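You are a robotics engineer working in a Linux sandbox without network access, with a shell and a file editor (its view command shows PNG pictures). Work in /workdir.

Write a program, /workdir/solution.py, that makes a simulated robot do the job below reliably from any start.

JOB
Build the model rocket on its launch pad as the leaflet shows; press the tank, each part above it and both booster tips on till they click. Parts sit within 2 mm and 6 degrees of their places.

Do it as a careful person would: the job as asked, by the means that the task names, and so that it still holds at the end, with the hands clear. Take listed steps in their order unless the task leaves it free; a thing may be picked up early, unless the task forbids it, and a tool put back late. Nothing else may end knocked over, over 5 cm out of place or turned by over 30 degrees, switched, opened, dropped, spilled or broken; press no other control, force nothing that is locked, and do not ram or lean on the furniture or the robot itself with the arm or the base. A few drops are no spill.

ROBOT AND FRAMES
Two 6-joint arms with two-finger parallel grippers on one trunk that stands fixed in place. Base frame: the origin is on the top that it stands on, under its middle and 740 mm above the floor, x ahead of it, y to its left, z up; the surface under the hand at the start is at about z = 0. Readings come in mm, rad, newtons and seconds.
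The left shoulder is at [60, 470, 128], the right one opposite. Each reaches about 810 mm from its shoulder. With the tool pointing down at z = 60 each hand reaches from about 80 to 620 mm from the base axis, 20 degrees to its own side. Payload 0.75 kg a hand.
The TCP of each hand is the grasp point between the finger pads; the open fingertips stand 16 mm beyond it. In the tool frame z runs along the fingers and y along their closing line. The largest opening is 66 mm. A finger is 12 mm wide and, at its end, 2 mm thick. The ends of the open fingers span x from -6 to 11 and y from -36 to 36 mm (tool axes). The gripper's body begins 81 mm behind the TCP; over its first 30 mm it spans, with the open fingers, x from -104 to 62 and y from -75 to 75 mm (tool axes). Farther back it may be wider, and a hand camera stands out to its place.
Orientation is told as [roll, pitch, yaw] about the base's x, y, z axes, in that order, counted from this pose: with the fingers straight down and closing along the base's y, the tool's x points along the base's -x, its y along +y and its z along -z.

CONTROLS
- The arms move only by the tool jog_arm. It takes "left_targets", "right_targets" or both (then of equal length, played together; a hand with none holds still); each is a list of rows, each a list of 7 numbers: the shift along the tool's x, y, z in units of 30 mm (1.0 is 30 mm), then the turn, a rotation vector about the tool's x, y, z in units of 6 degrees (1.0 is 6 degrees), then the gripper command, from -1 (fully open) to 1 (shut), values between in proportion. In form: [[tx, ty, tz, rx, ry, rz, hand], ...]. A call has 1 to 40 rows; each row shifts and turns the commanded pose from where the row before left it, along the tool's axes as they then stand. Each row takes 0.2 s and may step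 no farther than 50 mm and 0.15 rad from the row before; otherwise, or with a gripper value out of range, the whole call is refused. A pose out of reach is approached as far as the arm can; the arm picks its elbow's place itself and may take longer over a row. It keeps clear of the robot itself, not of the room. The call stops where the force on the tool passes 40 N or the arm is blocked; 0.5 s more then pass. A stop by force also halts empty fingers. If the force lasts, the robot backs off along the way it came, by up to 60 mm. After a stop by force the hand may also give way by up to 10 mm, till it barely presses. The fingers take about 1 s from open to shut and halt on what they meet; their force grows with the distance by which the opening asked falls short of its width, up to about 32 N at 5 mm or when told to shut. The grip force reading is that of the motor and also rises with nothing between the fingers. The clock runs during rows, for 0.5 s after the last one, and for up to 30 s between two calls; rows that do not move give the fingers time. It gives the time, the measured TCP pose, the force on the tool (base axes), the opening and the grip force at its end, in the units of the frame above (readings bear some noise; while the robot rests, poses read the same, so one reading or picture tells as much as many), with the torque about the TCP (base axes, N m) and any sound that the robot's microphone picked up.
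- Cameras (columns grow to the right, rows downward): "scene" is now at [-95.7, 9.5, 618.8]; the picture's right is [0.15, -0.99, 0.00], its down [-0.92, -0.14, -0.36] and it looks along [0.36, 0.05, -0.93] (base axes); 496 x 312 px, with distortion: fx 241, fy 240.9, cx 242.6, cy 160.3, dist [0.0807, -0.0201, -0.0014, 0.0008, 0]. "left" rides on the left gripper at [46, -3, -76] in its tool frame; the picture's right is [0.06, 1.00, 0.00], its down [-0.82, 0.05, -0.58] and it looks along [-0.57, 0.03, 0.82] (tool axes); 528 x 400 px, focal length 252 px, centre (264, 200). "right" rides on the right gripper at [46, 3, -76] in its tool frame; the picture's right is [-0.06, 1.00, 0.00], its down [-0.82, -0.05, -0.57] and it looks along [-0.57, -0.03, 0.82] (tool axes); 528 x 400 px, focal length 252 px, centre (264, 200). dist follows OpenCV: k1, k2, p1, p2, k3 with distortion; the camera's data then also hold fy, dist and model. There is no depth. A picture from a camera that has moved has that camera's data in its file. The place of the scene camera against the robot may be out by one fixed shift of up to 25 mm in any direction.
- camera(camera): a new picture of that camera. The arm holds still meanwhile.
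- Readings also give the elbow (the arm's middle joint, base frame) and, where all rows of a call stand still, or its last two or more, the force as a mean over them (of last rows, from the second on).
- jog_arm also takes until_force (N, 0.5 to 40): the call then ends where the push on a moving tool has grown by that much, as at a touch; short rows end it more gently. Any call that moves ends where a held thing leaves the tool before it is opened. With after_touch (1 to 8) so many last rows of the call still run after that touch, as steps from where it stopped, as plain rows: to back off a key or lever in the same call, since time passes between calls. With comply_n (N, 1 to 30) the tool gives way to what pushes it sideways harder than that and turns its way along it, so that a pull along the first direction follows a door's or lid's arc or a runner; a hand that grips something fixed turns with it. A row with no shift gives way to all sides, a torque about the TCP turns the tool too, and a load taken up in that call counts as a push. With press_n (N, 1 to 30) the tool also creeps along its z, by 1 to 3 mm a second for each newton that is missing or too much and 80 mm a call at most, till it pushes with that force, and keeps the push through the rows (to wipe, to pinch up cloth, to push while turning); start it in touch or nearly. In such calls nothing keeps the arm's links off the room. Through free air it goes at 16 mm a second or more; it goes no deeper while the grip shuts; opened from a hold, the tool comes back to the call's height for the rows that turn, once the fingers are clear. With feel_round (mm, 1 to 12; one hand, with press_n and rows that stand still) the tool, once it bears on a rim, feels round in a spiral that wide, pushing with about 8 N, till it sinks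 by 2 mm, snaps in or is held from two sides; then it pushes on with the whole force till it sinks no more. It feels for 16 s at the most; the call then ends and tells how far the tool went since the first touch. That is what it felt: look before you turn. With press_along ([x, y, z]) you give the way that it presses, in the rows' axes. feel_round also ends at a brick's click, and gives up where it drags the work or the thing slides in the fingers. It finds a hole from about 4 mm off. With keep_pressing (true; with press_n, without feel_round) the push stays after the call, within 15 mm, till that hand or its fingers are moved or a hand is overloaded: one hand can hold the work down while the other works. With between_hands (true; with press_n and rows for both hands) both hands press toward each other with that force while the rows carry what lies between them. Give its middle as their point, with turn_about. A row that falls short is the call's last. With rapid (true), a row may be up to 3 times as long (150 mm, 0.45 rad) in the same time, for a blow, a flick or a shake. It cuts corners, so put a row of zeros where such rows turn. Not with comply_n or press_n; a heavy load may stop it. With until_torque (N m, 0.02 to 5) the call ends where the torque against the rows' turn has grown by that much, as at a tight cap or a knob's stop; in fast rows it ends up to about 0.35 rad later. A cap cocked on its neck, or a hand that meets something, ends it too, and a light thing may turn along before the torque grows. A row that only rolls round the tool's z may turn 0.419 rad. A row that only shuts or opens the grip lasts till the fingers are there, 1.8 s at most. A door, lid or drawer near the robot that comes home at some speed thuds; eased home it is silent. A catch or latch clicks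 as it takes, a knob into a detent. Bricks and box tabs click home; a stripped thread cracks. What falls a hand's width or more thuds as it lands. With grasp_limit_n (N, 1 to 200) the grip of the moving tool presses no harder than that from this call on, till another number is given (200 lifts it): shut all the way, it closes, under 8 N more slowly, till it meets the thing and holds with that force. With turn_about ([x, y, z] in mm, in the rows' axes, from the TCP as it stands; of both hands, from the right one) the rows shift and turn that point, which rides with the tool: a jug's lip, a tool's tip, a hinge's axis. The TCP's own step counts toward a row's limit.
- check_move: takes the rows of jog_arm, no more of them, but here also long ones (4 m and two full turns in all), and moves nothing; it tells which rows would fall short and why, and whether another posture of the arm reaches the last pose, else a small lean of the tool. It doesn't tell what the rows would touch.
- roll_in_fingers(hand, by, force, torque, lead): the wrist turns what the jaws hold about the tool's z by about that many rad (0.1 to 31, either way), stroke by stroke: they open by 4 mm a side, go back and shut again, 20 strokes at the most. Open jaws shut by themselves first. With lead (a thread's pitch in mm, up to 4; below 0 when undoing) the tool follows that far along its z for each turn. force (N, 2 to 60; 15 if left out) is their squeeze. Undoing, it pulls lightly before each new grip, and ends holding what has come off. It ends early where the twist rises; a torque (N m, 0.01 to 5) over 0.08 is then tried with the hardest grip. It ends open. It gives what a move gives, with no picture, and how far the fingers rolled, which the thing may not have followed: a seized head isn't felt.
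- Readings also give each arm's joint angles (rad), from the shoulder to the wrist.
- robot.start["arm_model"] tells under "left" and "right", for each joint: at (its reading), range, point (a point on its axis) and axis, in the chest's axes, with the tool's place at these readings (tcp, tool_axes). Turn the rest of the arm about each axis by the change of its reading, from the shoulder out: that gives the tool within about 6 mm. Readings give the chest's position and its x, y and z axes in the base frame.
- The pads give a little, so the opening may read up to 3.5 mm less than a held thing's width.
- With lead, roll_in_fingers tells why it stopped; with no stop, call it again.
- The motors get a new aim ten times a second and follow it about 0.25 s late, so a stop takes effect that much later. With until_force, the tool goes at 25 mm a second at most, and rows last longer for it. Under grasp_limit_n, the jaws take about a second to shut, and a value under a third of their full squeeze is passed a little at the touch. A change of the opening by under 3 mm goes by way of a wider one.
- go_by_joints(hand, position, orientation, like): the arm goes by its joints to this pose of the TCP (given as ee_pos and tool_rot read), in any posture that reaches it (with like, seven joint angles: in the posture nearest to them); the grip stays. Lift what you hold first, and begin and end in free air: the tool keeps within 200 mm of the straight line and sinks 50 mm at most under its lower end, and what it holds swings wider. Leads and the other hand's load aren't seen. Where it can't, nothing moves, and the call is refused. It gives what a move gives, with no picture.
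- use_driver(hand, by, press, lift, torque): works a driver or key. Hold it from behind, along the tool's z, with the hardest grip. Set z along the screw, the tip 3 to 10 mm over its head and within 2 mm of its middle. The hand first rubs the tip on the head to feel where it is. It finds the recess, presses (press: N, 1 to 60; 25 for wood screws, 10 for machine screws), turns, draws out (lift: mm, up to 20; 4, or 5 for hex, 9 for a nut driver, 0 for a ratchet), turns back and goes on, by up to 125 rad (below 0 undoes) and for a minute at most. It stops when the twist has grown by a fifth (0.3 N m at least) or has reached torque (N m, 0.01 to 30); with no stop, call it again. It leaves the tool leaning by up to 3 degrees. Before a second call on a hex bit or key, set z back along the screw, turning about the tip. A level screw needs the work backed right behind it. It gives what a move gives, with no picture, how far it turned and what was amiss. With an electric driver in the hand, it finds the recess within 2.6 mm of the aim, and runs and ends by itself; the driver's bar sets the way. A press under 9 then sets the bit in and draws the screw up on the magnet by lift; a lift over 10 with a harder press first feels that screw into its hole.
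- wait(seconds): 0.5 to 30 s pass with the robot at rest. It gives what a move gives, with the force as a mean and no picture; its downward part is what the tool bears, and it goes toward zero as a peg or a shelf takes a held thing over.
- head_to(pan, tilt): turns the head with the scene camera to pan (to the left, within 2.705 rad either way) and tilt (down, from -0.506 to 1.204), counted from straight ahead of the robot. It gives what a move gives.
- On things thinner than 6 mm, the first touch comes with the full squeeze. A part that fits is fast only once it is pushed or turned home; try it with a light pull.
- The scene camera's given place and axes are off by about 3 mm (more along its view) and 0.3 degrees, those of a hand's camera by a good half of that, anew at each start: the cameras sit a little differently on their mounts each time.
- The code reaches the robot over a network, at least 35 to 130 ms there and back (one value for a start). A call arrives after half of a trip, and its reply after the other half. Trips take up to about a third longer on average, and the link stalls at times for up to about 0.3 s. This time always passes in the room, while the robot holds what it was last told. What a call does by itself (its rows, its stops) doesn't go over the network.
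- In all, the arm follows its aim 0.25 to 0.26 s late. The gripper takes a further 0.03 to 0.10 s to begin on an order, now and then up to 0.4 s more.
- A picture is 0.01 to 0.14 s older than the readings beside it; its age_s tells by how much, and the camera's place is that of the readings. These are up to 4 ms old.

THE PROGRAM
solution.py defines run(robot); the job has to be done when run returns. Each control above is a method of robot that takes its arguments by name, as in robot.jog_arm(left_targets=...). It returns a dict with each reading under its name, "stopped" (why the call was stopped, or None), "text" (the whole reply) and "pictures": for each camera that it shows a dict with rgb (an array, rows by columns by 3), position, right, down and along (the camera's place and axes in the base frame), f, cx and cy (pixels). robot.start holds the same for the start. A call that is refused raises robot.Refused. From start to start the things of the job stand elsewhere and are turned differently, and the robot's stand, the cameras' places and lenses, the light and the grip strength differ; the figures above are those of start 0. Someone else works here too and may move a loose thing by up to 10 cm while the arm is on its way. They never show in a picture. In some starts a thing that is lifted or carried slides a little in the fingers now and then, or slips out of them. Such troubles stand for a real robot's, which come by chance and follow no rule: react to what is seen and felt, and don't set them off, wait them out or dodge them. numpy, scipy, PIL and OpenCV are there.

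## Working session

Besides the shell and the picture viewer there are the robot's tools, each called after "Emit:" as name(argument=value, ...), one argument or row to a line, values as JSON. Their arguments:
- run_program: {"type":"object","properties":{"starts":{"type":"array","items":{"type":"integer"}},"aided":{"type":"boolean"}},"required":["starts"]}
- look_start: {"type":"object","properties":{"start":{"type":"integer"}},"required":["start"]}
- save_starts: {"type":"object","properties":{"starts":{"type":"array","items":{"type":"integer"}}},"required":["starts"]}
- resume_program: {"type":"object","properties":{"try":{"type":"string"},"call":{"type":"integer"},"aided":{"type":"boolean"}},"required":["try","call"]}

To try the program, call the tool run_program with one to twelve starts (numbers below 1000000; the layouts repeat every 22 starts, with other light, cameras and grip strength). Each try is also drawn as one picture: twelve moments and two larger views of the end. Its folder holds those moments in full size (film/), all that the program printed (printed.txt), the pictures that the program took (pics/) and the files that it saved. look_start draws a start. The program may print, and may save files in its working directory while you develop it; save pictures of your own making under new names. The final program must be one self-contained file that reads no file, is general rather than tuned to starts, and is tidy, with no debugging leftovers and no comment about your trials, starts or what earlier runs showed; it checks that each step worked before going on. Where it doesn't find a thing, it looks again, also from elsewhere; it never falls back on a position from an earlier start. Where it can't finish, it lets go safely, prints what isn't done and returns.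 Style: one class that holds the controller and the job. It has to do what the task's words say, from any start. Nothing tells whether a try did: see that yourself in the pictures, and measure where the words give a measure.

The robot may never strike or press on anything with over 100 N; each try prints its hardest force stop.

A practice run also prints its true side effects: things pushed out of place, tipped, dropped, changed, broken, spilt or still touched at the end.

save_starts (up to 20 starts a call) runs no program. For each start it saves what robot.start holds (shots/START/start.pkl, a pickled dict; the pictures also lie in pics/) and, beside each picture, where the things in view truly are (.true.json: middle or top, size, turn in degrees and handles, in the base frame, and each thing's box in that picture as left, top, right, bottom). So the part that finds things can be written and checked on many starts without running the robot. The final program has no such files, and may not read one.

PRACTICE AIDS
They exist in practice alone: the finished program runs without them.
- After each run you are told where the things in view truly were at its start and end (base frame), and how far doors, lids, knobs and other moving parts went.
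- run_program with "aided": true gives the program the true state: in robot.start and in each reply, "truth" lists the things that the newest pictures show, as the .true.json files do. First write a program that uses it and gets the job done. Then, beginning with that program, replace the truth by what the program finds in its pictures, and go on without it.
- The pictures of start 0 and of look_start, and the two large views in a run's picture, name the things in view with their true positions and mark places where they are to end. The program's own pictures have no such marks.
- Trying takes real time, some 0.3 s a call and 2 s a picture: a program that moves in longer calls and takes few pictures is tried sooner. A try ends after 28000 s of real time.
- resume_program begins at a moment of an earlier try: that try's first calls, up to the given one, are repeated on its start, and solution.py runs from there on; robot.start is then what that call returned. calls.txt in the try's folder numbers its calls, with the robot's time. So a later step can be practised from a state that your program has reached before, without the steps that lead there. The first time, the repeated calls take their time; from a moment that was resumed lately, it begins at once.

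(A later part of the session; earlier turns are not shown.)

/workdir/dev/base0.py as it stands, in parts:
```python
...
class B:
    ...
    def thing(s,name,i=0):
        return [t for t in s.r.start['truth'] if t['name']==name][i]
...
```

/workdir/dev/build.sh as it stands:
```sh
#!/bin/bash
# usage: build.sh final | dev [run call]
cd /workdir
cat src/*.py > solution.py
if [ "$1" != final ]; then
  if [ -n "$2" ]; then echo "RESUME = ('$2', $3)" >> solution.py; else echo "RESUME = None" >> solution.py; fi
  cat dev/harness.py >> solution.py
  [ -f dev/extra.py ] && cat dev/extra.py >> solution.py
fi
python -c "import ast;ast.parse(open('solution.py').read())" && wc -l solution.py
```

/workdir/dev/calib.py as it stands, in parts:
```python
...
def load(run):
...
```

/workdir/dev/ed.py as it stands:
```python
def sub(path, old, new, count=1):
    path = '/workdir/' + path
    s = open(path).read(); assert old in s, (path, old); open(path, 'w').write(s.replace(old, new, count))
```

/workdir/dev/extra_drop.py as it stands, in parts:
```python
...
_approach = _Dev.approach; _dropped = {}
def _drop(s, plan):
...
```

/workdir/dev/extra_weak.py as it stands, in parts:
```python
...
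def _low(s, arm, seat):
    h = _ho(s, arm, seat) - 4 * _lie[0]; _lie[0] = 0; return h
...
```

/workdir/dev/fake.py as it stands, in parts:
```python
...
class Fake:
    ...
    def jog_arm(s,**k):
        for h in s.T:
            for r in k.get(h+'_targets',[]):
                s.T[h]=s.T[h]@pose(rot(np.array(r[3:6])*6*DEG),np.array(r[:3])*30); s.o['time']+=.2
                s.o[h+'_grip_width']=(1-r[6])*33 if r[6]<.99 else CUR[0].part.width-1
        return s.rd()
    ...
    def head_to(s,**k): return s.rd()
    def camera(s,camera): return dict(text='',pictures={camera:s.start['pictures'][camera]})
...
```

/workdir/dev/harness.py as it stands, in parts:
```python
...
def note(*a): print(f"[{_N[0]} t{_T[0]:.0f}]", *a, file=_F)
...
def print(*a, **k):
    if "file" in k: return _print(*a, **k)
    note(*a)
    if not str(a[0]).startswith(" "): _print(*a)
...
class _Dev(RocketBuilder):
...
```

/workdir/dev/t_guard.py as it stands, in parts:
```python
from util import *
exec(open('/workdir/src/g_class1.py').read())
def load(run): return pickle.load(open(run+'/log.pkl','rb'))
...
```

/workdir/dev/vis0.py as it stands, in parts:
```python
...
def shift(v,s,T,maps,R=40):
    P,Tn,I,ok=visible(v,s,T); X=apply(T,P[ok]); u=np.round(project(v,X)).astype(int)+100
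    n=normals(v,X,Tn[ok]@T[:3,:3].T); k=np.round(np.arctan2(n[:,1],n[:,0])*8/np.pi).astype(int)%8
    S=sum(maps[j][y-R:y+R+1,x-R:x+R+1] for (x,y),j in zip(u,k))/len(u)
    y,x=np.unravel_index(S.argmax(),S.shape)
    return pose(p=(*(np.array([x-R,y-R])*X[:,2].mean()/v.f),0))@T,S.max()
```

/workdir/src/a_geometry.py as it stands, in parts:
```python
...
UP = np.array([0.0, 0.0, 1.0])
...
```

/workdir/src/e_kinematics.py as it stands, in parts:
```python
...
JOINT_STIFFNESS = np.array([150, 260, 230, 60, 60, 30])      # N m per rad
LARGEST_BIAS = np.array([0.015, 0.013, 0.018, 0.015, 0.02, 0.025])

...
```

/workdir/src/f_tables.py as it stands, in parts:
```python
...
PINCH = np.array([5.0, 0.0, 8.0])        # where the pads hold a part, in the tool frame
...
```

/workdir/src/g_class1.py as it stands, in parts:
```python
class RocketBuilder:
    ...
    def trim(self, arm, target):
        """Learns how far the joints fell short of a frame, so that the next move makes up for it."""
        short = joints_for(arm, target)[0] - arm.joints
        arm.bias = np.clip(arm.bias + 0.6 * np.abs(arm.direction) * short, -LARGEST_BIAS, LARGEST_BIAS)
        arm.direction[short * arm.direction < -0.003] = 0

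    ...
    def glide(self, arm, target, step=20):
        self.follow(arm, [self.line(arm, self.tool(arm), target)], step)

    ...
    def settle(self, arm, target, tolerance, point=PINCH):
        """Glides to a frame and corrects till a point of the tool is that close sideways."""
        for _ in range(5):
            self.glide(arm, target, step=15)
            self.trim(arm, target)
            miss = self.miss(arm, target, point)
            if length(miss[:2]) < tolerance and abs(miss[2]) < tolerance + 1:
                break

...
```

View /workdir/pics/m9003.png

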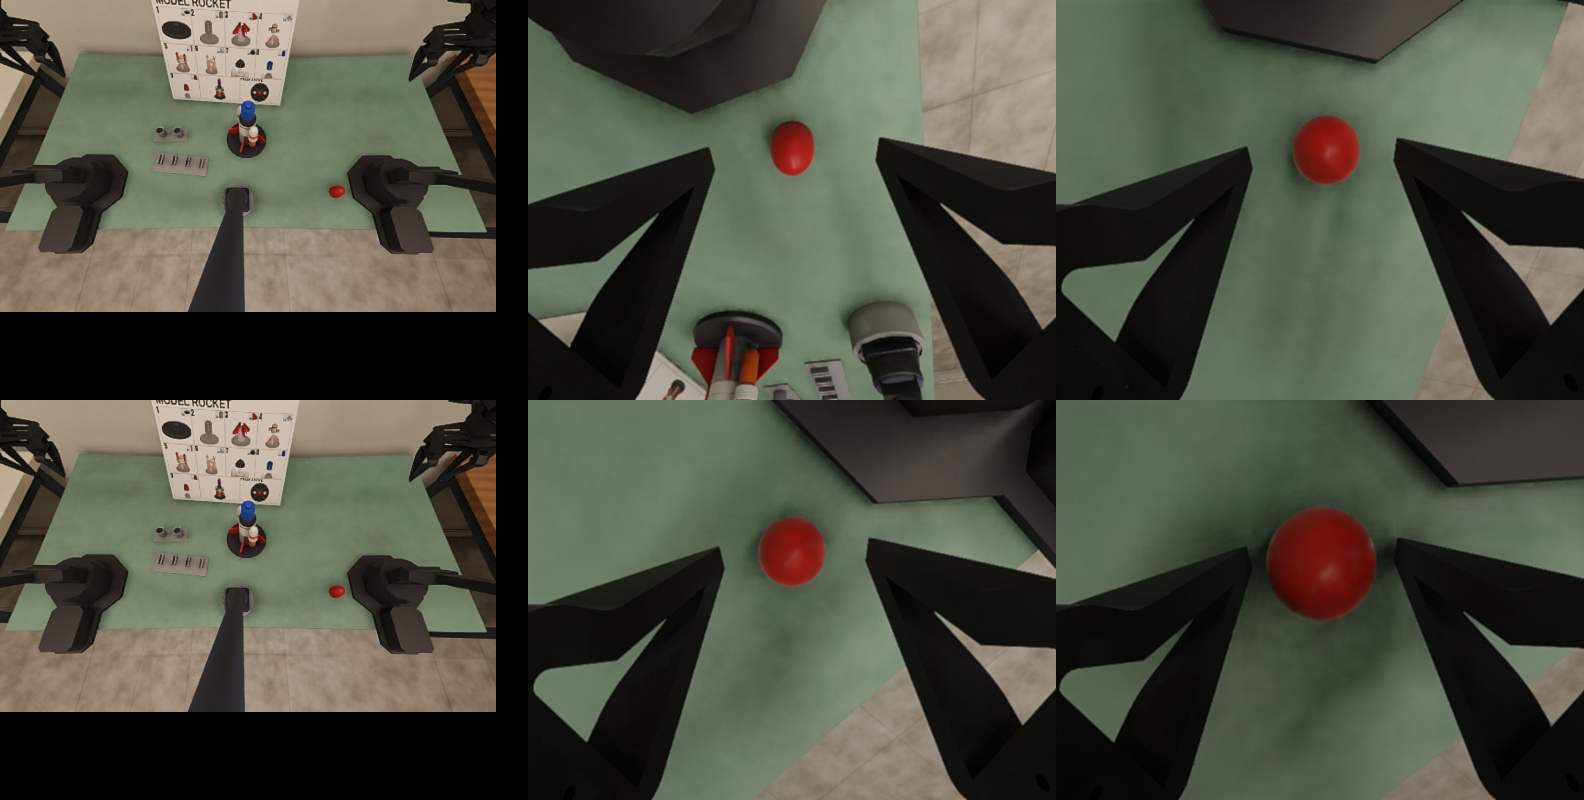

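```bash
cd /workdir; grep -B4 "passed its limit" runs/0[23]*/trace.txt | cut -c1-210; sed -n 1,60p dev/probe_guard.py
```

```text
runs/020_start16/trace.txt-[388 t653]   locate l fin True [ 84.4 157.1  32.3] tilt 0 az -0 yaw -11 moved 0.4 inn [-0.6  0.8  0.3  0.  -0.8  0.2] 0.82/128/1.00 best 0.82 0.3s
runs/020_start16/trace.txt-[389 t655]   settle 2.5 1 [ 1.1 -0.5  1.7] bias [-2.  3.  1. -1. -0.  0.]
runs/020_start16/trace.txt-[392 t658]   settle 1.5 3 [-0.4  0.7 -0.1] bias [-0.  5. -5. -0. -0. -1.]
runs/020_start16/trace.txt-[393 t658]   locate l fin True [ 84.4 156.9  32.5] tilt 0 az -0 yaw -11 moved 0.3 inn [-0.4  0.1  1.3 -0.1  0.   0.1] 0.84/117/0.96 best 0.84 0.2s
runs/020_start16/trace.txt:[404 t670] ! jog_arm stopped in row 23 (left hand): the force on the tool passed its limit at 40 N (the readings are from after the stop); the commanded pose is now the measured one [
--
runs/020_start7/trace.txt-[332 t572] plan fin left cost 72.3 at [191. 153.   5.] lean 90 regrip 0.7s
runs/020_start7/trace.txt-[335 t581]   locate l fin True [155.8 143.6   9.3] tilt 88 az 152 yaw -117 moved 0.6 inn [ 0.8  2.4  1.2 10.7  1.1  1.3] 59 37 35 46 30 52 58 61 38 35 35 58 38 48 41 51 50 48 38 48 48 
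runs/020_start7/trace.txt-[339 t591]   locate l fin True [155.9 143.8   7.1] tilt 87 az 152 yaw -118 moved 2.6 inn [-1.9  1.  -5.3  0.9  0.9 -1.2] 58 36 35 45 35 62 54 34 57 55 50 34 34 57 35 57 44 31 48 54 36 
runs/020_start7/trace.txt-[340 t598]   settle 2.5 1 [ 0.  -2.1  1. ] bias [-0. -0.  1. -5.  4.  4.]
runs/020_start7/trace.txt:[342 t600] ! jog_arm stopped in row 3 (left hand): the force on the tool passed its limit at 45 N (the readings are from after the stop); the commanded pose is now the measured one ['s
--
runs/023_start35/trace.txt-[519 t638]  click tip False -3.7
runs/023_start35/trace.txt-[521 t641]  set_down tip
runs/023_start35/trace.txt-[522 t641]   grip tip True w 25.6 hold [ 1.8 -1.   1.1] axis [16.  -0.3] chg [ 0.1  0.  -0.3] [0.2 0.2 0.4] 0.71/39/1.00 0.73/38/1.00
runs/023_start35/trace.txt-[522 t641]  landing tilt 0 lean -16
runs/023_start35/trace.txt:[527 t654] ! jog_arm stopped in row 5 (right hand): the force on the tool passed its limit at 49 N (the readings are from after the stop); the commanded pose is now the measured one [
--
runs/026_start102/trace.txt-[568 t742]  seek pad lost [221.  -2.  74.] -> [ 59. 472.  74.] yaw 39
runs/026_start102/trace.txt-[568 t742]  set_down adapter
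runs/026_start102/trace.txt-[569 t742]   grip adapter True w 21.0 hold [ 1.9  1.3 19.4] axis [-6.5 -8.9] chg [-0.5  0.2  0.5] [-0.  -0.7  0.3] 0.80/117/1.00 0.80/116/1.00
runs/026_start102/trace.txt-[569 t742]  landing tilt 0 lean 7
runs/026_start102/trace.txt:[571 t752] ! jog_arm stopped in row 29 (right hand): the force on the tool passed its limit at 50 N (the readings are from after the stop); the commanded pose is now the measured one
runs/026_start102/trace.txt-[572 t753] Setback: the right arm stopped short.
runs/026_start102/trace.txt-[575 t759]  set_down adapter
runs/026_start102/trace.txt-[576 t759]   grip adapter True w 21.0 hold [ 2.2  1.4 19.5] axis [-7.7 -9.2] chg [0.5 0.2 0. ] [-0.3  1.2 -0.2] 0.78/114/1.00 0.78/114/1.00
runs/026_start102/trace.txt-[576 t759]  landing tilt 0 lean 8
runs/026_start102/trace.txt:[578 t769] ! jog_arm stopped in row 30 (right hand): the force on the tool passed its limit at 48 N (the readings are from after the stop); the commanded pose is now the measured one

def run(robot):
    import pickle, re
    b = RocketBuilder(robot)
    for arm in b.arms: b.get_in_step(arm)
    for arm in b.arms: b.park(arm)
    out = []; rng = np.random.default_rng(1)
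    def probe(tag, arm, far, near, n=30, opening=66):
        j0, (j1, spare) = backward(arm, arm.command)[0], backward(arm, far)
        if spare < 5 or not b.within_limits(arm, j1): return
        lead = [forward(arm, j)[0] for j in np.linspace(j0, j1, 40 - n + 1)[1:]]
        tw = twist_between(far, near); line = [nudge(far, tw * (i + 1) / n) for i in range(n)]
        text = robot.check_move(**{f"{arm.hand}_targets": jog_rows([arm.command] + lead + line, opening)})["text"]
        m = re.search(r"row (\d+): ([^;]*); short by ([\d.]+)", text)
        k = int(m.group(1)) if m else None
        out.append(dict(tag=tag, hand=arm.hand, far=far, near=near, n=n, k=None if k is None else k - (40 - n), why=m and m.group(2), short=m and float(m.group(3)), opening=opening, text=text[:300]))
    arm = b.arms[0]
    def radial(tag, theta, z, yaw, lean=0, tilt=0, opening=66):
        d = np.array([np.cos(theta), np.sin(theta), 0]); R = rot(UP * yaw) @ rot((0, -lean, 0)) @ rot((tilt, 0, 0)) @ TOOL_DOWN
        c = np.r_[arm.shoulder[:2], z]
        probe(tag, arm, pose(R, c + 270 * d), pose(R, c + 90 * d), opening=opening)
    for z in (20, 45, 70, 100, 130, 170):
        for yaw in range(-165, 166, 15): radial(("yaw", z, yaw), -60 * DEG, z, (yaw - 60) * DEG)
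    for theta in range(-150, 31, 10):
        for z in (20, 50):
            for yaw in (0, 90): radial(("theta", z, theta, yaw), theta * DEG, z, (yaw + theta) * DEG)
    for yaw in (90, 60): radial(("shut", yaw), -60 * DEG, 45, (yaw - 60) * DEG, opening=10)
    for i in range(600):
        th = rng.uniform(-140, 10) * DEG
        radial(("rand",), th, rng.uniform(15, 130), th + rng.uniform(-170, 170) * DEG, rng.uniform(-35, 60) * DEG, 0)
    arm = b.arms[1]
    for i in range(500):
        R = rot(UP * (90 + rng.uniform(-150, 150)) * DEG) @ rot((0, -rng.uniform(-30, 50) * DEG, 0)) @ TOOL_DOWN
        y, z = rng.uniform(-120, 200), rng.choice([rng.uniform(15, 130), rng.uniform(130, 420)])
        probe(("mast",), arm, pose(R, (190, y, z)), pose(R, (-110, y, z)))
    pickle.dump((out, [dict(shoulder=a.shoulder, lengths=a.lengths, limits=a.limits) for a in b.arms]), open("guard.pkl", "wb"))
    print(len(out))
```

```bash
cd /workdir; cat > solution.py <<'EOF'
import numpy as np
from scipy.spatial.transform import Rotation
np.set_printoptions(suppress=True, precision=2, linewidth=200)
def run(robot):
    def show(tag, r):
        print(tag, r["right_ee_pos"], "F", r["right_wrist_force"], "T", r["right_ft_torque"], np.array(r["right_joint angles"]), r["stopped"] and r["stopped"][:90], [l[:160] for l in r["text"].split("\n") if "reach" in l])
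    r = robot.wait(seconds=0.5); show("rest", r)
    R = Rotation.from_euler("xyz", r["right_tool_rot"]).as_matrix() @ np.diag([-1., 1, -1])
    g = 1 - 2 * 58 / 66
    def go(v, n=2):
        return robot.jog_arm(right_targets=[[*(R.T @ np.array(v, float) / 30 / n), 0, 0, 0, g]] * n)
    robot.head_to(pan=-1.1, tilt=1.1); robot.camera(camera="scene"); robot.camera(camera="right")
    for i in range(5): show("up", go((0, 0, 5)))
    for i in range(6): show("down", go((0, 0, -5)))
    robot.camera(camera="scene")
    for i in range(3): show("out", go((0, 4, 0)))
    for i in range(3): show("in", go((0, -4, 0)))
EOF
```

```text
(no output)
```

Emit:
resume_program(
  try="034_start9003",
  call=552,
)

```text
start 9003: the program ran to its end; ended at 675 s after 22 calls; force stops 2, the hardest at 46 N; side effects: none; picture: runs/035_start9003/film.png
truly, at the start (base frame, mm): launch pad middle [226.0, -30.0, 18.0], turned 27.0 degrees; tail section middle [30.0, -172.0, 36.0], turned -34.0 degrees; fin middle [138.0, 258.0, 32.0], turned -6.0 degrees; fin middle [133.0, 212.0, 32.0], turned -6.0 degrees; fin middle [128.0, 166.0, 32.0], turned -6.0 degrees; fin middle [123.0, 121.0, 32.0], turned -6.0 degrees; booster middle [316.0, 122.0, 48.0], turned -123.0 degrees; booster middle [44.0, 79.0, 48.0], turned 114.0 degrees; fuel tank middle [183.0, -354.0, 34.0], turned 81.0 degrees; booster tip middle [299.0, 346.0, 15.0], turned -35.0 degrees; booster tip middle [160.0, 371.0, 15.0], turned 153.0 degrees; stage adapter middle [341.0, -341.0, 16.0], turned 45.0 degrees; upper stage middle [298.0, -205.0, 25.0], turned 121.0 degrees; nose cone middle [51.0, -263.0, 24.0], turned 176.0 degrees; leaflet middle [483.0, 42.0, 133.0], turned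 -94.0 degrees; booster stand middle [244.0, 245.0, 18.0], turned -90.0 degrees
truly, at the end (base frame, mm): launch pad middle [225.0, -29.0, 18.0], turned 27.0 degrees; tail section middle [225.0, -29.0, 52.0], turned 27.0 degrees; fin middle [239.0, 10.0, 49.0], turned 72.0 degrees; fin middle [186.0, -16.0, 49.0], turned 162.0 degrees; fin middle [212.0, -69.0, 49.0], turned -108.0 degrees; booster middle [189.0, -47.0, 78.0], turned -124.0 degrees; fuel tank middle [225.0, -29.0, 110.0], turned -153.0 degrees; booster tip middle [189.0, -47.0, 133.0], turned 24.0 degrees; stage adapter middle [225.0, -29.0, 150.0], turned -145.0 degrees; upper stage middle [225.0, -29.0, 181.0], turned 120.0 degrees; nose cone middle [35.0, -317.0, 24.0], turned 179.0 degrees; booster stand middle [244.0, 245.0, 18.0], turned -90.0 degrees; fin rack middle [129.0, 198.0, 8.0], turned -96.0 degrees
rest [39.5, -314.9, 18.5] F [0.2, -2.4, 38.9] T [-0.98, 0.88, -0.23] [ 1.92 -0.11  0.    2.55 -0.19  1.05 -0.29] None []
up [39.4, -315.0, 18.7] F [-1.1, 2.3, 14.3] T [-0.26, 0.45, -0.03] [ 1.92 -0.11  0.    2.55 -0.19  1.06 -0.29] None []
up [39.7, -316.0, 19.4] F [-1.4, 4.1, -4.5] T [0.11, 0.1, 0.03] [ 1.92 -0.12  0.    2.55 -0.19  1.06 -0.29] None []
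up [41.1, -318.0, 24.1] F [-0.1, 2.3, -4.8] T [0.14, -0.01, 0.0] [ 1.92 -0.14  0.    2.55 -0.19  1.09 -0.29] None []
up [41.6, -319.3, 28.4] F [2.1, 0.3, -5.2] T [0.18, -0.02, -0.02] [ 1.92 -0.15  0.    2.55 -0.19  1.11 -0.3 ] None []
up [41.2, -319.7, 33.7] F [1.4, -0.4, -5.0] T [0.16, -0.01, -0.04] [ 1.92 -0.17  0.    2.54 -0.19  1.13 -0.3 ] None []
down [40.0, -316.8, 32.2] F [1.0, -1.9, 2.6] T [-0.08, 0.0, -0.02] [ 1.92 -0.16  0.    2.54 -0.19  1.12 -0.3 ] None []
down [38.8, -314.8, 27.7] F [0.5, 0.2, 3.2] T [-0.12, 0.04, 0.02] [ 1.92 -0.15  0.    2.54 -0.19  1.09 -0.3 ] None []
down [38.5, -314.1, 22.2] F [0.6, 1.4, 3.9] T [-0.13, 0.05, 0.06] [ 1.92 -0.13  0.    2.54 -0.19  1.07 -0.3 ] None []
down [38.7, -314.4, 18.9] F [0.3, 0.9, 10.7] T [-0.32, 0.21, -0.07] [ 1.92 -0.12  0.    2.55 -0.19  1.05 -0.29] None []
down [38.7, -314.3, 18.7] F [1.5, -6.8, 38.4] T [-0.88, 0.85, -0.19] [ 1.92 -0.11  0.    2.55 -0.19  1.05 -0.29] None []
down [38.6, -314.5, 18.9] F [0.5, -0.7, 1.8] T [0.02, 0.16, 0.0] [ 1.92 -0.11  0.    2.55 -0.19  1.06 -0.29] stopped in row 2 (right hand): the force on the tool passed its limit at 46 N (the reading []
out [38.5, -314.2, 18.8] F [1.3, -6.4, 1.7] T [0.06, 0.01, -0.05] [ 1.92 -0.11  0.    2.55 -0.19  1.06 -0.3 ] None []
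out [37.7, -309.6, 18.8] F [0.2, -5.0, 1.2] T [-0.12, 0.01, -0.06] [ 1.92 -0.1   0.    2.53 -0.19  1.06 -0.3 ] None []
out [37.8, -305.0, 18.9] F [1.9, -6.1, -0.3] T [0.01, 0.01, -0.1] [ 1.91 -0.09  0.    2.52 -0.2   1.06 -0.31] None []
in [37.8, -304.7, 18.8] F [-3.3, 5.7, 2.1] T [-0.17, 0.08, -0.15] [ 1.91 -0.09  0.    2.52 -0.2   1.06 -0.31] None []
in [37.9, -305.5, 19.0] F [-0.3, 8.1, 1.6] T [-0.08, 0.05, 0.06] [ 1.91 -0.1   0.    2.52 -0.2   1.05 -0.3 ] None []
in [38.2, -310.0, 19.0] F [-1.1, 8.2, 0.6] T [-0.04, 0.06, 0.06] [ 1.92 -0.11  0.    2.54 -0.19  1.05 -0.3 ] None []
```

```bash
cd /workdir; cp old/solution_final_a.py solution.py; cat > dev/t_table.py <<'EOF'
import pickle,glob,numpy as np,sys,re
np.set_printoptions(suppress=True,precision=1,linewidth=200)
rows=[];free=[]
for run in sorted(sum((glob.glob(f'/workdir/runs/{p}*') for p in sys.argv[1:]),[])):
    try: log=pickle.load(open(run+'/log.pkl','rb'))
    except Exception: continue
    calls=[e for e in log if e[0]=='call']; fits={e[1]:e[3] for e in log if e[0]=='fit' and e[2]=='locate'}
    last={}; hist={'left':[], 'right':[]}; kind=None
    for e in calls:
        n,name,k,d=e[1:]
        if n in fits: kind=fits[n]['kind']; f=fits[n]
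        for h in('left','right'):
            r=k.get(h+'_targets')
            if not r: continue
            g=r[-1][6]; fz=d[h+'_wrist_force'][2]
            if g>.99 and last.get(h,-1)<.99 and kind!='pad':
                rows.append((max([fz]+hist[h][-3:]),run[-12:],n,kind,d[h+'_ee_pos'],np.array(hist[h][-4:]+[fz]), round(f['tool'][2,3],1)))
            if g<.99 and d[h+'_ee_pos'][2]>45 and d[h+'_ee_pos'][2]<110 and d[h+'_grip_width']>45: free.append(fz)
            last[h]=g; hist[h].append(fz)
rows.sort(key=lambda r:-r[0]); print(len(rows))
for r in rows[:22]: print(*r)
print(np.percentile([r[0] for r in rows],[50,90,95,99])); print(len(free),np.percentile(free,[0,1,50,90,99,100]))
EOF
python dev/t_table.py 026 030 031 032 033
```

```text
566
17.4 032_start111 551 nose [152.0, -302.8, 14.8] [ 3.1  3.1  3.5 17.4 15.9] 20.8
17.1 /030_start67 628 nose [153.9, -304.0, 14.7] [ 2.2  3.4  3.5 17.1 17.1] 20.7
15.9 /030_start60 549 adapter [9.7, -105.0, 16.5] [ 2.2 10.4 10.3 15.5 15.9] 21.2
14.3 /030_start67 512 adapter [17.9, -278.0, 14.6] [ 3.3  3.7  4.  14.3 12.2] 20.2
12.6 /026_start88 520 nose [172.0, -373.6, 17.3] [ 3.6  3.5  2.7  6.  12.6] 17.1
12.6 033_start134 376 tip [167.4, 357.7, 15.5] [ 3.9  3.4  3.5  9.8 12.6] 18.2
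12.3 /030_start60 671 nose [226.9, -202.0, 15.9] [ 3.3  4.1  4.3 11.6 12.3] 21.7
12.2 /026_start79 510 nose [79.8, -200.9, 17.4] [ 1.8  5.   2.9 10.  12.2] 21.7
11.2 /026_start68 423 adapter [304.7, -231.3, 17.1] [ 3.4  4.5  3.3 11.2 10.6] 20.2
11.2 /026_start68 507 nose [275.5, -371.7, 16.7] [ 3.3  4.8  2.2  7.6 11.2] 20.8
10.9 033_start132 456 adapter [304.0, -55.3, 19.7] [ 8.2 10.   7.2 10.9  5.3] 21.3
10.8 /030_start60 479 tip [95.7, -225.8, 16.0] [ 5.7  7.3 10.8  6.  10. ] 20.6
10.5 032_start119 545 nose [233.0, -384.3, 17.3] [ 3.3  3.7  2.9  8.2 10.5] 21.3
10.4 /026_start69 238 tank [203.1, -337.2, 40.4] [ 4.1  4.2  4.7  9.1 10.4] 44.3
9.9 032_start116 503 adapter [140.0, -237.4, 16.3] [3.6 3.1 9.9 7.6 6.5] 19.6
9.2 032_start113 30 tail [31.1, -187.7, 46.4] [4.6 4.5 4.5 4.3 9.2] 45.9
8.9 /026_start67 424 adapter [23.2, -277.7, 14.5] [3.2 4.1 3.5 6.1 8.9] 20.0
8.4 032_start122 247 tank [63.2, -315.2, 38.8] [3.7 4.2 4.3 4.5 8.4] 42.6
8.3 /026_start69 438 adapter [251.6, -184.2, 15.8] [3.4 3.7 4.6 8.3 8.1] 19.1
8.2 032_start116 583 nose [250.6, -396.0, 16.2] [4.3 4.  4.7 6.4 8.2] 19.6
8.1 032_start117 434 adapter [161.0, 110.8, 15.2] [3.7 3.4 4.6 8.1 7.2] 20.7
7.9 032_start113 437 adapter [245.0, -182.4, 18.3] [3.9 3.4 3.6 4.9 7.9] 18.4
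[ 4.5  6.7  7.4 12.4]
920 [-6.  -2.5  3.5  4.4  5.   5.7]
```

```bash
cd /workdir/dev; cat > /tmp/e2.py <<'EOF'
from ed import sub
sub('src/g_class1.py', '''        """Glides to a frame and corrects till a point of the tool is that close sideways."""
        for _ in range(5):
            self.glide(arm, target, step=15)
            self.trim(arm, target)
            miss = self.miss(arm, target, point)
''', '''        """Glides to a frame and corrects till a point of the tool is that close; it stays above what it meets."""
        for _ in range(5):
            self.glide(arm, target, step=15)
            miss = self.miss(arm, target, point)
            if self.readings[f"{arm.hand}_wrist_force"][2] > TOUCH_FORCE:
                target = shift(UP * (max(miss[2], 0) + 1)) @ target
                continue
            self.trim(arm, target)
''')
sub('src/e_kinematics.py', '''LARGEST_BIAS =''', '''TOUCH_FORCE = 10                         # N upward; the joints' friction alone reads less
LARGEST_BIAS =''')
EOF
PYTHONPATH=. python /tmp/e2.py; cat extra_drop.py extra_fins.py; sed -n 1,14p ../src/e_kinematics.py
```

```text
# ---- dev: drop every part once
_approach = _Dev.approach; _dropped = {}
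def _drop(s, plan):
    arm, thing = plan.arm, plan.thing; n = len(s.mounted)
    if n in _dropped or n in (2, 4) or is_fallen(thing.frame): return _approach(s, plan)
    _dropped[n] = 1; rng = np.random.default_rng(n + int(abs(s.rocket.frame[0, 3]) * 1000))
    spots = [p for p in FREE_SPOTS if 130 < p[0, 3] < 350 and length(p[:2, 3] - arm.shoulder[:2]) < 520]
    spot = max(spots, key=lambda p: min(min(shape_distance(e.shape, e.frame, np.array([[*p[:2, 3], 10, 40.]])) for e in s.others(thing)), 50) + 15 * rng.random())
    T = s.tool(arm).copy(); T[:3, 3] = (*spot[:2, 3], 130); s.travel(arm, T)
    a = rng.random() * 6.28; T = nudge(T, np.r_[0, 0, -15, 0.55 * np.cos(a), 0.55 * np.sin(a), 0]); s.glide(arm, T)
    note(" DROP", thing.kind, T[:3, 3].round()); s.set_opening(arm, 66); s.lift(arm, 30); s.set_opening(arm, 0)
    raise RuntimeError("dropped on purpose")
_Dev.approach = _drop

# ---- dev: drop every part once
_approach = _Dev.approach; _dropped = {}
def _drop(s, plan):
    arm, thing = plan.arm, plan.thing; n = len(s.mounted)
    if n in _dropped or n == 0 or is_fallen(thing.frame): return _approach(s, plan)
    _dropped[n] = 1; rng = np.random.default_rng(n + int(abs(s.rocket.frame[0, 3]) * 1000))
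    spots = [p for p in FREE_SPOTS if 130 < p[0, 3] < 350 and length(p[:2, 3] - arm.shoulder[:2]) < 520]
    spot = max(spots, key=lambda p: min(min(shape_distance(e.shape, e.frame, np.array([[*p[:2, 3], 10, 40.]])) for e in s.others(thing)), 50) + 15 * rng.random())
    T = s.tool(arm).copy(); T[:3, 3] = (*spot[:2, 3], 130); s.travel(arm, T)
    a = rng.random() * 6.28; T = nudge(T, np.r_[0, 0, -15, 0.55 * np.cos(a), 0.55 * np.sin(a), 0]); s.glide(arm, T)
    note(" DROP", thing.kind, T[:3, 3].round()); s.set_opening(arm, 66); s.lift(arm, 30); s.set_opening(arm, 0)
    raise RuntimeError("dropped on purpose")
_Dev.approach = _drop
ATTEMPTS = 10
_mount = _Dev.mount
_Dev.mount = lambda s, kind: len(s.mounted) < 5 and _mount(s, kind)
# -------------------------------------------------------------------------------- kinematics

JOINTS = [0, 1, 3, 4, 5, 6]              # the robot lists seven joints, of which these move
UPPER_ARM_ELEVATION = 1.3748             # with the shoulder joint at zero
JOINT_AXES = np.eye(3)[[2, 1, 1, 0, 1, 0]]
TOOL_AHEAD = rot((0, -np.pi / 2, 0)) @ TOOL_DOWN
SAFE_WRIST_BEND = 0.35
FULL_OPENING = 66.0
JOINT_STIFFNESS = np.array([150, 260, 230, 60, 60, 30])      # N m per rad
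TOUCH_FORCE = 10                         # N upward; the joints' friction alone reads less
LARGEST_BIAS = np.array([0.015, 0.013, 0.018, 0.015, 0.02, 0.025])


def read_frame(readings, hand):
```

```bash
cd /workdir; cat dev/extra_drop.py > dev/extra.py; cat >> dev/extra.py <<'EOF'
_mode = [None]
def _m(s):
    if _mode[0] is None: _mode[0] = int(abs(s.robot.start["left_ee_pos"][0]) * 10) % 2; print("MODE", ("low", "drop")[_mode[0]])
    return _mode[0]
_Dev.approach = lambda s, plan: _drop(s, plan) if _m(s) else _approach(s, plan)
_pick = _Dev.pick; _settle = _Dev.settle; _low = [0]
def _pk2(s, rough):
    _low[0] = 8 * (not _m(s) and rough.thing.kind in ("tip", "adapter", "nose"))
    try: return _pick(s, rough)
    finally: _low[0] = 0
def _st2(s, arm, target, tolerance, point=PINCH):
    return _settle(s, arm, shift(UP * -_low[0]) @ target, tolerance, point)
_Dev.pick = _pk2; _Dev.settle = _st2
_print2 = print
def print(*a, **k):
    if "on purpose" in str(a[0]): return note(*a)
    return _print2(*a, **k)
EOF
dev/build.sh dev; cd dev; timeout 500 python fake.py 3 | tail -4
```

```text
1989 solution.py
MODE low
The rocket is built.
```

Emit:
run_program(
  starts=[9003,42,43,140,141,143,145,147],
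)

```text
start 9003: the program ran to its end; ended at 1423 s after 982 calls; force stops 0; side effects: none; picture: runs/036_start9003/film.png
truly, at the start (base frame, mm): launch pad middle [226.0, -30.0, 18.0], turned 27.0 degrees; tail section middle [30.0, -172.0, 36.0], turned -34.0 degrees; fin middle [138.0, 258.0, 32.0], turned -6.0 degrees; fin middle [133.0, 212.0, 32.0], turned -6.0 degrees; fin middle [128.0, 166.0, 32.0], turned -6.0 degrees; fin middle [123.0, 121.0, 32.0], turned -6.0 degrees; booster middle [316.0, 122.0, 48.0], turned -123.0 degrees; booster middle [44.0, 79.0, 48.0], turned 114.0 degrees; fuel tank middle [183.0, -354.0, 34.0], turned 81.0 degrees; booster tip middle [299.0, 346.0, 15.0], turned -35.0 degrees; booster tip middle [160.0, 371.0, 15.0], turned 153.0 degrees; stage adapter middle [341.0, -341.0, 16.0], turned 45.0 degrees; upper stage middle [298.0, -205.0, 25.0], turned 121.0 degrees; nose cone middle [51.0, -263.0, 24.0], turned 176.0 degrees; leaflet middle [483.0, 42.0, 133.0], turned -94.0 degrees; booster stand middle [244.0, 245.0, 18.0], turned -90.0 degrees
truly, at the end (base frame, mm): launch pad middle [226.0, -30.0, 18.0], turned 27.0 degrees; tail section middle [226.0, -30.0, 52.0], turned 27.0 degrees; fin middle [186.0, -17.0, 49.0], turned 162.0 degrees; fin middle [213.0, -70.0, 49.0], turned -108.0 degrees; fin middle [238.0, 10.0, 49.0], turned 72.0 degrees; booster middle [263.0, 246.0, 33.0], turned -65.0 degrees; booster middle [190.0, -48.0, 78.0], turned 132.0 degrees; fuel tank middle [226.0, -30.0, 110.0], turned 27.0 degrees; booster tip middle [299.0, 346.0, 15.0], turned -35.0 degrees; booster tip middle [160.0, 371.0, 15.0], turned 153.0 degrees; stage adapter middle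 [341.0, -341.0, 16.0], turned 45.0 degrees; upper stage middle [298.0, -205.0, 25.0], turned 121.0 degrees; nose cone middle [51.0, -263.0, 24.0], turned 176.0 degrees; booster stand middle [244.0, 245.0, 18.0], turned -90.0 degrees; fin rack middle [130.0, 194.0, 8.0], turned -96.0 degrees
MODE drop
Setback: the tail stands otherwise than was planned for.
Setback: the fin stands otherwise than was planned for.
Setback: the fin needs another grip to reach its seat.
Setback: the fin needs another grip to reach its seat.
Setback: the fin stands otherwise than was planned for.
Setback: the fin needs another grip to reach its seat.
Setback: the fin needs another grip to reach its seat.
Setback: the booster stands otherwise than was planned for.
Setback: the booster needs another grip to reach its seat.
Setback: the booster stands otherwise than was planned for.
Setback: the booster is not where it was.
Setback: the booster is not where it was.
Setback: the booster is not where it was.
Setback: the booster is not where it was.
Setback: the booster is not where it was.
Setback: the booster stands otherwise than was planned for.
Setback: the booster is not where it was.
Setback: the booster is not where it was.
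Setback: the booster stands otherwise than was planned for.
Setback: the booster is not where it was.
Setback: the booster is not where it was.
Setback: the booster is not where it was.
Setback: the booster is not where it was.
Setback: the booster stands otherwise than was planned for.
Setback: the booster stands otherwise than was planned for.
Setback: the booster stands otherwise than was planned for.
Setback: the booster stands otherwise than was planned for.
Setback: the booster stands otherwise than was planned for.
Not done: booster, tip, tip, adapter, upper stage, nose.

start 42: the program ran to its end; ended at 652 s after 570 calls; force stops 0; side effects: none; picture: runs/036_start42/film.png
truly, at the start (base frame, mm): launch pad middle [163.0, -10.0, 18.0], turned -94.0 degrees; tail section middle [116.0, -153.0, 36.0], turned -91.0 degrees; fin middle [163.0, 292.0, 32.0], turned 0.0 degrees; fin middle [163.0, 246.0, 32.0], turned 0.0 degrees; fin middle [164.0, 200.0, 32.0], turned 0.0 degrees; fin middle [164.0, 154.0, 32.0], turned 0.0 degrees; booster middle [323.0, 344.0, 48.0], turned -89.0 degrees; booster middle [23.0, 75.0, 48.0], turned -78.0 degrees; fuel tank middle [203.0, -395.0, 34.0], turned -27.0 degrees; booster tip middle [283.0, -20.0, 15.0], turned 160.0 degrees; booster tip middle [281.0, 48.0, 15.0], turned 1.0 degrees; stage adapter middle [165.0, -286.0, 16.0], turned -42.0 degrees; upper stage middle [314.0, -422.0, 25.0], turned -45.0 degrees; nose cone middle [279.0, -187.0, 24.0], turned 60.0 degrees; leaflet middle [484.0, -83.0, 133.0], turned -85.0 degrees; booster stand middle [244.0, 245.0, 18.0], turned -90.0 degrees
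truly, at the end (base frame, mm): launch pad middle [163.0, -11.0, 18.0], turned -94.0 degrees; tail section middle [163.0, -12.0, 52.0], turned -94.0 degrees; fin middle [136.0, 20.0, 49.0], turned 131.0 degrees; fin middle [132.0, -40.0, 49.0], turned -139.0 degrees; fin middle [195.0, 16.0, 49.0], turned 41.0 degrees; booster middle [165.0, 28.0, 78.0], turned -168.0 degrees; booster middle [161.0, -52.0, 78.0], turned -168.0 degrees; fuel tank middle [163.0, -12.0, 110.0], turned -93.0 degrees; booster tip middle [161.0, -52.0, 133.0], turned -179.0 degrees; booster tip middle [166.0, 28.0, 133.0], turned -46.0 degrees; stage adapter middle [163.0, -12.0, 150.0], turned 0.0 degrees; upper stage middle [163.0, -11.0, 181.0], turned 26.0 degrees; nose cone middle [162.0, -11.0, 221.0], turned 11.0 degrees; booster stand middle [244.0, 245.0, 18.0], turned -90.0 degrees; fin rack middle [162.0, 230.0, 8.0], turned -89.0 degrees
MODE low
The rocket is built.

start 43: the program ran to its end; ended at 915 s after 734 calls; force stops 10, the hardest at 61 N; side effects: none; picture: runs/036_start43/film.png
truly, at the start (base frame, mm): launch pad middle [167.0, -35.0, 18.0], turned -87.0 degrees; tail section middle [135.0, -234.0, 36.0], turned 43.0 degrees; fin middle [62.0, 274.0, 32.0], turned -14.0 degrees; fin middle [51.0, 229.0, 32.0], turned -14.0 degrees; fin middle [40.0, 185.0, 32.0], turned -14.0 degrees; fin middle [28.0, 140.0, 32.0], turned -14.0 degrees; booster middle [278.0, 63.0, 48.0], turned 109.0 degrees; booster middle [193.0, 74.0, 48.0], turned -26.0 degrees; fuel tank middle [255.0, -240.0, 34.0], turned 73.0 degrees; booster tip middle [315.0, 153.0, 15.0], turned 50.0 degrees; booster tip middle [343.0, 43.0, 15.0], turned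 -141.0 degrees; stage adapter middle [18.0, -135.0, 16.0], turned -118.0 degrees; upper stage middle [266.0, -347.0, 25.0], turned 104.0 degrees; nose cone middle [30.0, -332.0, 24.0], turned -43.0 degrees; leaflet middle [488.0, -84.0, 133.0], turned -86.0 degrees; booster stand middle [244.0, 245.0, 18.0], turned -90.0 degrees
truly, at the end (base frame, mm): launch pad middle [167.0, -37.0, 18.0], turned -86.0 degrees; tail section middle [166.0, -37.0, 52.0], turned 93.0 degrees; fin middle [135.0, -9.0, 49.0], turned 138.0 degrees; fin middle [194.0, -5.0, 49.0], turned 48.0 degrees; fin middle [139.0, -68.0, 49.0], turned -132.0 degrees; booster middle [164.0, 4.0, 78.0], turned -72.0 degrees; booster middle [169.0, -77.0, 78.0], turned -10.0 degrees; fuel tank middle [166.0, -37.0, 110.0], turned 94.0 degrees; booster tip middle [164.0, 3.0, 133.0], turned 23.0 degrees; booster tip middle [169.0, -77.0, 133.0], turned -121.0 degrees; stage adapter middle [166.0, -37.0, 150.0], turned -166.0 degrees; upper stage middle [166.0, -37.0, 181.0], turned 156.0 degrees; nose cone middle [166.0, -37.0, 220.0], turned 148.0 degrees; booster stand middle [244.0, 245.0, 18.0], turned -90.0 degrees; fin rack middle [46.0, 214.0, 8.0], turned -105.0 degrees
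MODE low
Setback: the right arm stopped short.
Setback: the right arm stopped short.
Setback: the right arm stopped short.
Setback: the right arm stopped short.
Setback: the right arm stopped short.
Setback: the right arm stopped short.
Setback: the right arm stopped short.
Setback: the right arm stopped short.
Setback: the right arm stopped short.
Setback: the right arm stopped short.
Setback: the right arm stopped short.
Setback: the right arm stopped short.
The rocket is built.

start 140: the program ran to its end; ended at 1414 s after 1133 calls; force stops 0; side effects: none; picture: runs/036_start140/film.png
truly, at the start (base frame, mm): launch pad middle [160.0, -24.0, 18.0], turned -8.0 degrees; tail section middle [112.0, -287.0, 36.0], turned 104.0 degrees; fin middle [98.0, 247.0, 32.0], turned -37.0 degrees; fin middle [70.0, 211.0, 32.0], turned -37.0 degrees; fin middle [42.0, 174.0, 32.0], turned -37.0 degrees; fin middle [14.0, 137.0, 32.0], turned -37.0 degrees; booster middle [314.0, 324.0, 48.0], turned -131.0 degrees; booster middle [288.0, -145.0, 48.0], turned -120.0 degrees; fuel tank middle [214.0, -262.0, 34.0], turned 54.0 degrees; booster tip middle [2.0, -147.0, 15.0], turned 49.0 degrees; booster tip middle [237.0, 390.0, 15.0], turned -65.0 degrees; stage adapter middle [303.0, 101.0, 16.0], turned -176.0 degrees; upper stage middle [224.0, -436.0, 25.0], turned 140.0 degrees; nose cone middle [203.0, -163.0, 24.0], turned -101.0 degrees; leaflet middle [498.0, -19.0, 133.0], turned -93.0 degrees; booster stand middle [244.0, 245.0, 18.0], turned -90.0 degrees
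truly, at the end (base frame, mm): launch pad middle [159.0, -22.0, 18.0], turned -8.0 degrees; tail section middle [159.0, -22.0, 52.0], turned 171.0 degrees; fin middle [184.0, -55.0, 49.0], turned -54.0 degrees; fin middle [193.0, 4.0, 49.0], turned 36.0 degrees; fin middle [134.0, 12.0, 49.0], turned 126.0 degrees; fin middle [125.0, -47.0, 49.0], turned -144.0 degrees; booster middle [119.0, -15.0, 78.0], turned -4.0 degrees; booster middle [199.0, -28.0, 78.0], turned 119.0 degrees; fuel tank middle [159.0, -22.0, 110.0], turned 171.0 degrees; booster tip middle [199.0, -28.0, 133.0], turned -147.0 degrees; booster tip middle [120.0, -15.0, 133.0], turned 149.0 degrees; stage adapter middle [159.0, -22.0, 150.0], turned -156.0 degrees; upper stage middle [159.0, -22.0, 181.0], turned 176.0 degrees; nose cone middle [159.0, -22.0, 220.0], turned 37.0 degrees; booster stand middle [244.0, 245.0, 18.0], turned -90.0 degrees; fin rack middle [58.0, 199.0, 8.0], turned -127.0 degrees
MODE drop
Setback: the fin stands otherwise than was planned for.
Setback: the fin needs another grip to reach its seat.
Setback: the fin needs another grip to reach its seat.
Setback: the booster stands otherwise than was planned for.
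Setback: the booster needs another grip to reach its seat.
Setback: the booster stands otherwise than was planned for.
Setback: the booster needs another grip to reach its seat.
Setback: the tip stands otherwise than was planned for.
Setback: the tip needs another grip to reach its seat.
Setback: the tip stands otherwise than was planned for.
Setback: the tip needs another grip to reach its seat.
Setback: the nose stands otherwise than was planned for.
Setback: the nose needs another grip to reach its seat.
Setback: the nose needs another grip to reach its seat.
The rocket is built.

start 141: the program ran to its end; ended at 735 s after 591 calls; force stops 1, the hardest at 40 N; side effects: none; picture: runs/036_start141/film.png
truly, at the start (base frame, mm): launch pad middle [172.0, -17.0, 18.0], turned -92.0 degrees; tail section middle [121.0, -146.0, 36.0], turned -137.0 degrees; fin middle [125.0, 264.0, 32.0], turned 0.0 degrees; fin middle [125.0, 218.0, 32.0], turned 0.0 degrees; fin middle [125.0, 172.0, 32.0], turned 0.0 degrees; fin middle [125.0, 126.0, 32.0], turned 0.0 degrees; booster middle [219.0, 101.0, 48.0], turned 126.0 degrees; booster middle [93.0, 360.0, 48.0], turned 122.0 degrees; fuel tank middle [64.0, -261.0, 34.0], turned 32.0 degrees; booster tip middle [298.0, -38.0, 15.0], turned 48.0 degrees; booster tip middle [42.0, 109.0, 15.0], turned -128.0 degrees; stage adapter middle [243.0, -178.0, 16.0], turned -16.0 degrees; upper stage middle [309.0, 81.0, 25.0], turned 11.0 degrees; nose cone middle [232.0, -390.0, 24.0], turned 95.0 degrees; leaflet middle [455.0, 62.0, 133.0], turned -91.0 degrees; booster stand middle [244.0, 245.0, 18.0], turned -90.0 degrees
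truly, at the end (base frame, mm): launch pad middle [172.0, -18.0, 18.0], turned -92.0 degrees; tail section middle [172.0, -18.0, 52.0], turned -92.0 degrees; fin middle [143.0, 12.0, 49.0], turned 133.0 degrees; fin middle [141.0, -47.0, 49.0], turned -137.0 degrees; fin middle [202.0, 10.0, 49.0], turned 43.0 degrees; booster middle [170.0, -59.0, 78.0], turned 109.0 degrees; booster middle [173.0, 22.0, 78.0], turned 84.0 degrees; fuel tank middle [172.0, -18.0, 110.0], turned -92.0 degrees; booster tip middle [170.0, -59.0, 133.0], turned 36.0 degrees; booster tip middle [173.0, 21.0, 134.0], turned -148.0 degrees; stage adapter middle [171.0, -18.0, 150.0], turned -16.0 degrees; upper stage middle [171.0, -18.0, 181.0], turned -11.0 degrees; nose cone middle [171.0, -19.0, 220.0], turned 122.0 degrees; booster stand middle [244.0, 245.0, 18.0], turned -90.0 degrees; fin rack middle [123.0, 207.0, 8.0], turned -90.0 degrees
MODE low
Setback: the tip is not where it was.
Setback: the right arm stopped short.
The rocket is built.

start 143: the program ran to its end; ended at 1539 s after 1177 calls; force stops 0; side effects: none; picture: runs/036_start143/film.png
truly, at the start (base frame, mm): launch pad middle [163.0, 22.0, 18.0], turned -106.0 degrees; tail section middle [308.0, -100.0, 36.0], turned 86.0 degrees; fin middle [140.0, 330.0, 32.0], turned 5.0 degrees; fin middle [144.0, 284.0, 32.0], turned 5.0 degrees; fin middle [148.0, 238.0, 32.0], turned 5.0 degrees; fin middle [152.0, 192.0, 32.0], turned 5.0 degrees; booster middle [280.0, 440.0, 48.0], turned -41.0 degrees; booster middle [316.0, 351.0, 48.0], turned 13.0 degrees; fuel tank middle [81.0, -136.0, 34.0], turned 15.0 degrees; booster tip middle [323.0, 149.0, 15.0], turned -36.0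 degrees; booster tip middle [52.0, 259.0, 15.0], turned -85.0 degrees; stage adapter middle [313.0, 27.0, 16.0], turned -123.0 degrees; upper stage middle [230.0, -166.0, 25.0], turned -65.0 degrees; nose cone middle [294.0, -188.0, 24.0], turned 2.0 degrees; booster stand middle [244.0, 295.0, 18.0], turned -90.0 degrees; fin rack middle [145.0, 261.0, 8.0], turned -85.0 degrees
truly, at the end (base frame, mm): launch pad middle [162.0, 22.0, 18.0], turned -106.0 degrees; tail section middle [162.0, 21.0, 52.0], turned 74.0 degrees; fin middle [126.0, 1.0, 49.0], turned -151.0 degrees; fin middle [142.0, 58.0, 49.0], turned 119.0 degrees; fin middle [199.0, 41.0, 49.0], turned 29.0 degrees; booster middle [151.0, -17.0, 78.0], turned 63.0 degrees; booster middle [173.0, 60.0, 78.0], turned 142.0 degrees; fuel tank middle [162.0, 21.0, 110.0], turned 74.0 degrees; booster tip middle [174.0, 60.0, 133.0], turned 15.0 degrees; booster tip middle [151.0, -17.0, 133.0], turned 91.0 degrees; stage adapter middle [162.0, 22.0, 150.0], turned -91.0 degrees; upper stage middle [162.0, 22.0, 181.0], turned 82.0 degrees; nose cone middle [162.0, 22.0, 220.0], turned 15.0 degrees; booster stand middle [244.0, 295.0, 18.0], turned -90.0 degrees; fin rack middle [143.0, 268.0, 8.0], turned -85.0 degrees
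MODE drop
Setback: the fin stands otherwise than was planned for.
Setback: the fin needs another grip to reach its seat.
Setback: the fin stands otherwise than was planned for.
Setback: the fin needs another grip to reach its seat.
Setback: the fin needs another grip to reach its seat.
Setback: the booster stands otherwise than was planned for.
Setback: the booster needs another grip to reach its seat.
Setback: the booster stands otherwise than was planned for.
Setback: the booster needs another grip to reach its seat.
Setback: the booster needs another grip to reach its seat.
Setback: the tip stands otherwise than was planned for.
Setback: the tip needs another grip to reach its seat.
Setback: the tip needs another grip to reach its seat.
Setback: the tip stands otherwise than was planned for.
Setback: the tip needs another grip to reach its seat.
Setback: the upper stage stands otherwise than was planned for.
Setback: the upper stage needs another grip to reach its seat.
The rocket is built.

start 145: the program ran to its end; ended at 670 s after 573 calls; force stops 0; side effects: none; picture: runs/036_start145/film.png
truly, at the start (base frame, mm): launch pad middle [234.0, 47.0, 18.0], turned -36.0 degrees; tail section middle [-2.0, -147.0, 36.0], turned 16.0 degrees; fin middle [69.0, 279.0, 32.0], turned -32.0 degrees; fin middle [45.0, 240.0, 32.0], turned -32.0 degrees; fin middle [21.0, 201.0, 32.0], turned -32.0 degrees; fin middle [-3.0, 162.0, 32.0], turned -32.0 degrees; booster middle [168.0, 245.0, 48.0], turned -162.0 degrees; booster middle [264.0, 230.0, 48.0], turned -149.0 degrees; fuel tank middle [178.0, -229.0, 34.0], turned 125.0 degrees; booster tip middle [236.0, -135.0, 15.0], turned 6.0 degrees; booster tip middle [315.0,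 219.0, 15.0], turned 175.0 degrees; stage adapter middle [292.0, -270.0, 16.0], turned -44.0 degrees; upper stage middle [124.0, -131.0, 25.0], turned 12.0 degrees; nose cone middle [83.0, -206.0, 24.0], turned 133.0 degrees; leaflet middle [485.0, 25.0, 133.0], turned -90.0 degrees; booster stand middle [244.0, 345.0, 18.0], turned -90.0 degrees
truly, at the end (base frame, mm): launch pad middle [233.0, 47.0, 18.0], turned -36.0 degrees; tail section middle [233.0, 47.0, 52.0], turned -36.0 degrees; fin middle [240.0, 5.0, 49.0], turned -81.0 degrees; fin middle [226.0, 88.0, 49.0], turned 99.0 degrees; fin middle [192.0, 40.0, 49.0], turned -171.0 degrees; booster middle [266.0, 23.0, 78.0], turned 40.0 degrees; booster middle [200.0, 71.0, 78.0], turned 43.0 degrees; fuel tank middle [233.0, 47.0, 110.0], turned 144.0 degrees; booster tip middle [266.0, 23.0, 133.0], turned 77.0 degrees; booster tip middle [200.0, 71.0, 133.0], turned 176.0 degrees; stage adapter middle [233.0, 47.0, 150.0], turned 14.0 degrees; upper stage middle [233.0, 47.0, 181.0], turned 8.0 degrees; nose cone middle [233.0, 47.0, 220.0], turned 112.0 degrees; booster stand middle [244.0, 345.0, 18.0], turned -90.0 degrees; fin rack middle [33.0, 226.0, 8.0], turned -121.0 degrees
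MODE low
The rocket is built.

start 147: the program ran to its end; ended at 673 s after 555 calls; force stops 0; side effects: none; picture: runs/036_start147/film.png
truly, at the start (base frame, mm): launch pad middle [170.0, 74.0, 18.0], turned -92.0 degrees; tail section middle [1.0, -225.0, 36.0], turned 51.0 degrees; fin middle [13.0, 254.0, 32.0], turned 11.0 degrees; fin middle [22.0, 208.0, 32.0], turned 11.0 degrees; fin middle [31.0, 163.0, 32.0], turned 11.0 degrees; fin middle [40.0, 118.0, 32.0], turned 11.0 degrees; booster middle [327.0, 441.0, 48.0], turned -163.0 degrees; booster middle [230.0, 227.0, 48.0], turned 68.0 degrees; fuel tank middle [228.0, -219.0, 34.0], turned -110.0 degrees; booster tip middle [342.0, -36.0, 15.0], turned 71.0 degrees; booster tip middle [334.0, 176.0, 15.0], turned 116.0 degrees; stage adapter middle [323.0, 67.0, 16.0], turned -12.0 degrees; upper stage middle [113.0, -155.0, 25.0], turned 129.0 degrees; nose cone middle [88.0, -53.0, 24.0], turned 47.0 degrees; booster stand middle [244.0, 345.0, 18.0], turned -90.0 degrees
truly, at the end (base frame, mm): launch pad middle [170.0, 74.0, 18.0], turned -92.0 degrees; tail section middle [170.0, 74.0, 52.0], turned 88.0 degrees; fin middle [198.0, 43.0, 49.0], turned -47.0 degrees; fin middle [201.0, 102.0, 49.0], turned 43.0 degrees; fin middle [138.0, 46.0, 49.0], turned -137.0 degrees; fin middle [141.0, 105.0, 49.0], turned 133.0 degrees; booster middle [168.0, 34.0, 78.0], turned 120.0 degrees; booster middle [171.0, 114.0, 78.0], turned 28.0 degrees; fuel tank middle [170.0, 74.0, 110.0], turned 88.0 degrees; booster tip middle [171.0, 114.0, 133.0], turned 54.0 degrees; booster tip middle [168.0, 34.0, 133.0], turned 85.0 degrees; stage adapter middle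 [170.0, 74.0, 150.0], turned -27.0 degrees; upper stage middle [170.0, 74.0, 181.0], turned 129.0 degrees; nose cone middle [170.0, 74.0, 220.0], turned 10.0 degrees; booster stand middle [244.0, 345.0, 18.0], turned -90.0 degrees; fin rack middle [25.0, 192.0, 8.0], turned -78.0 degrees
MODE low
The rocket is built.
```

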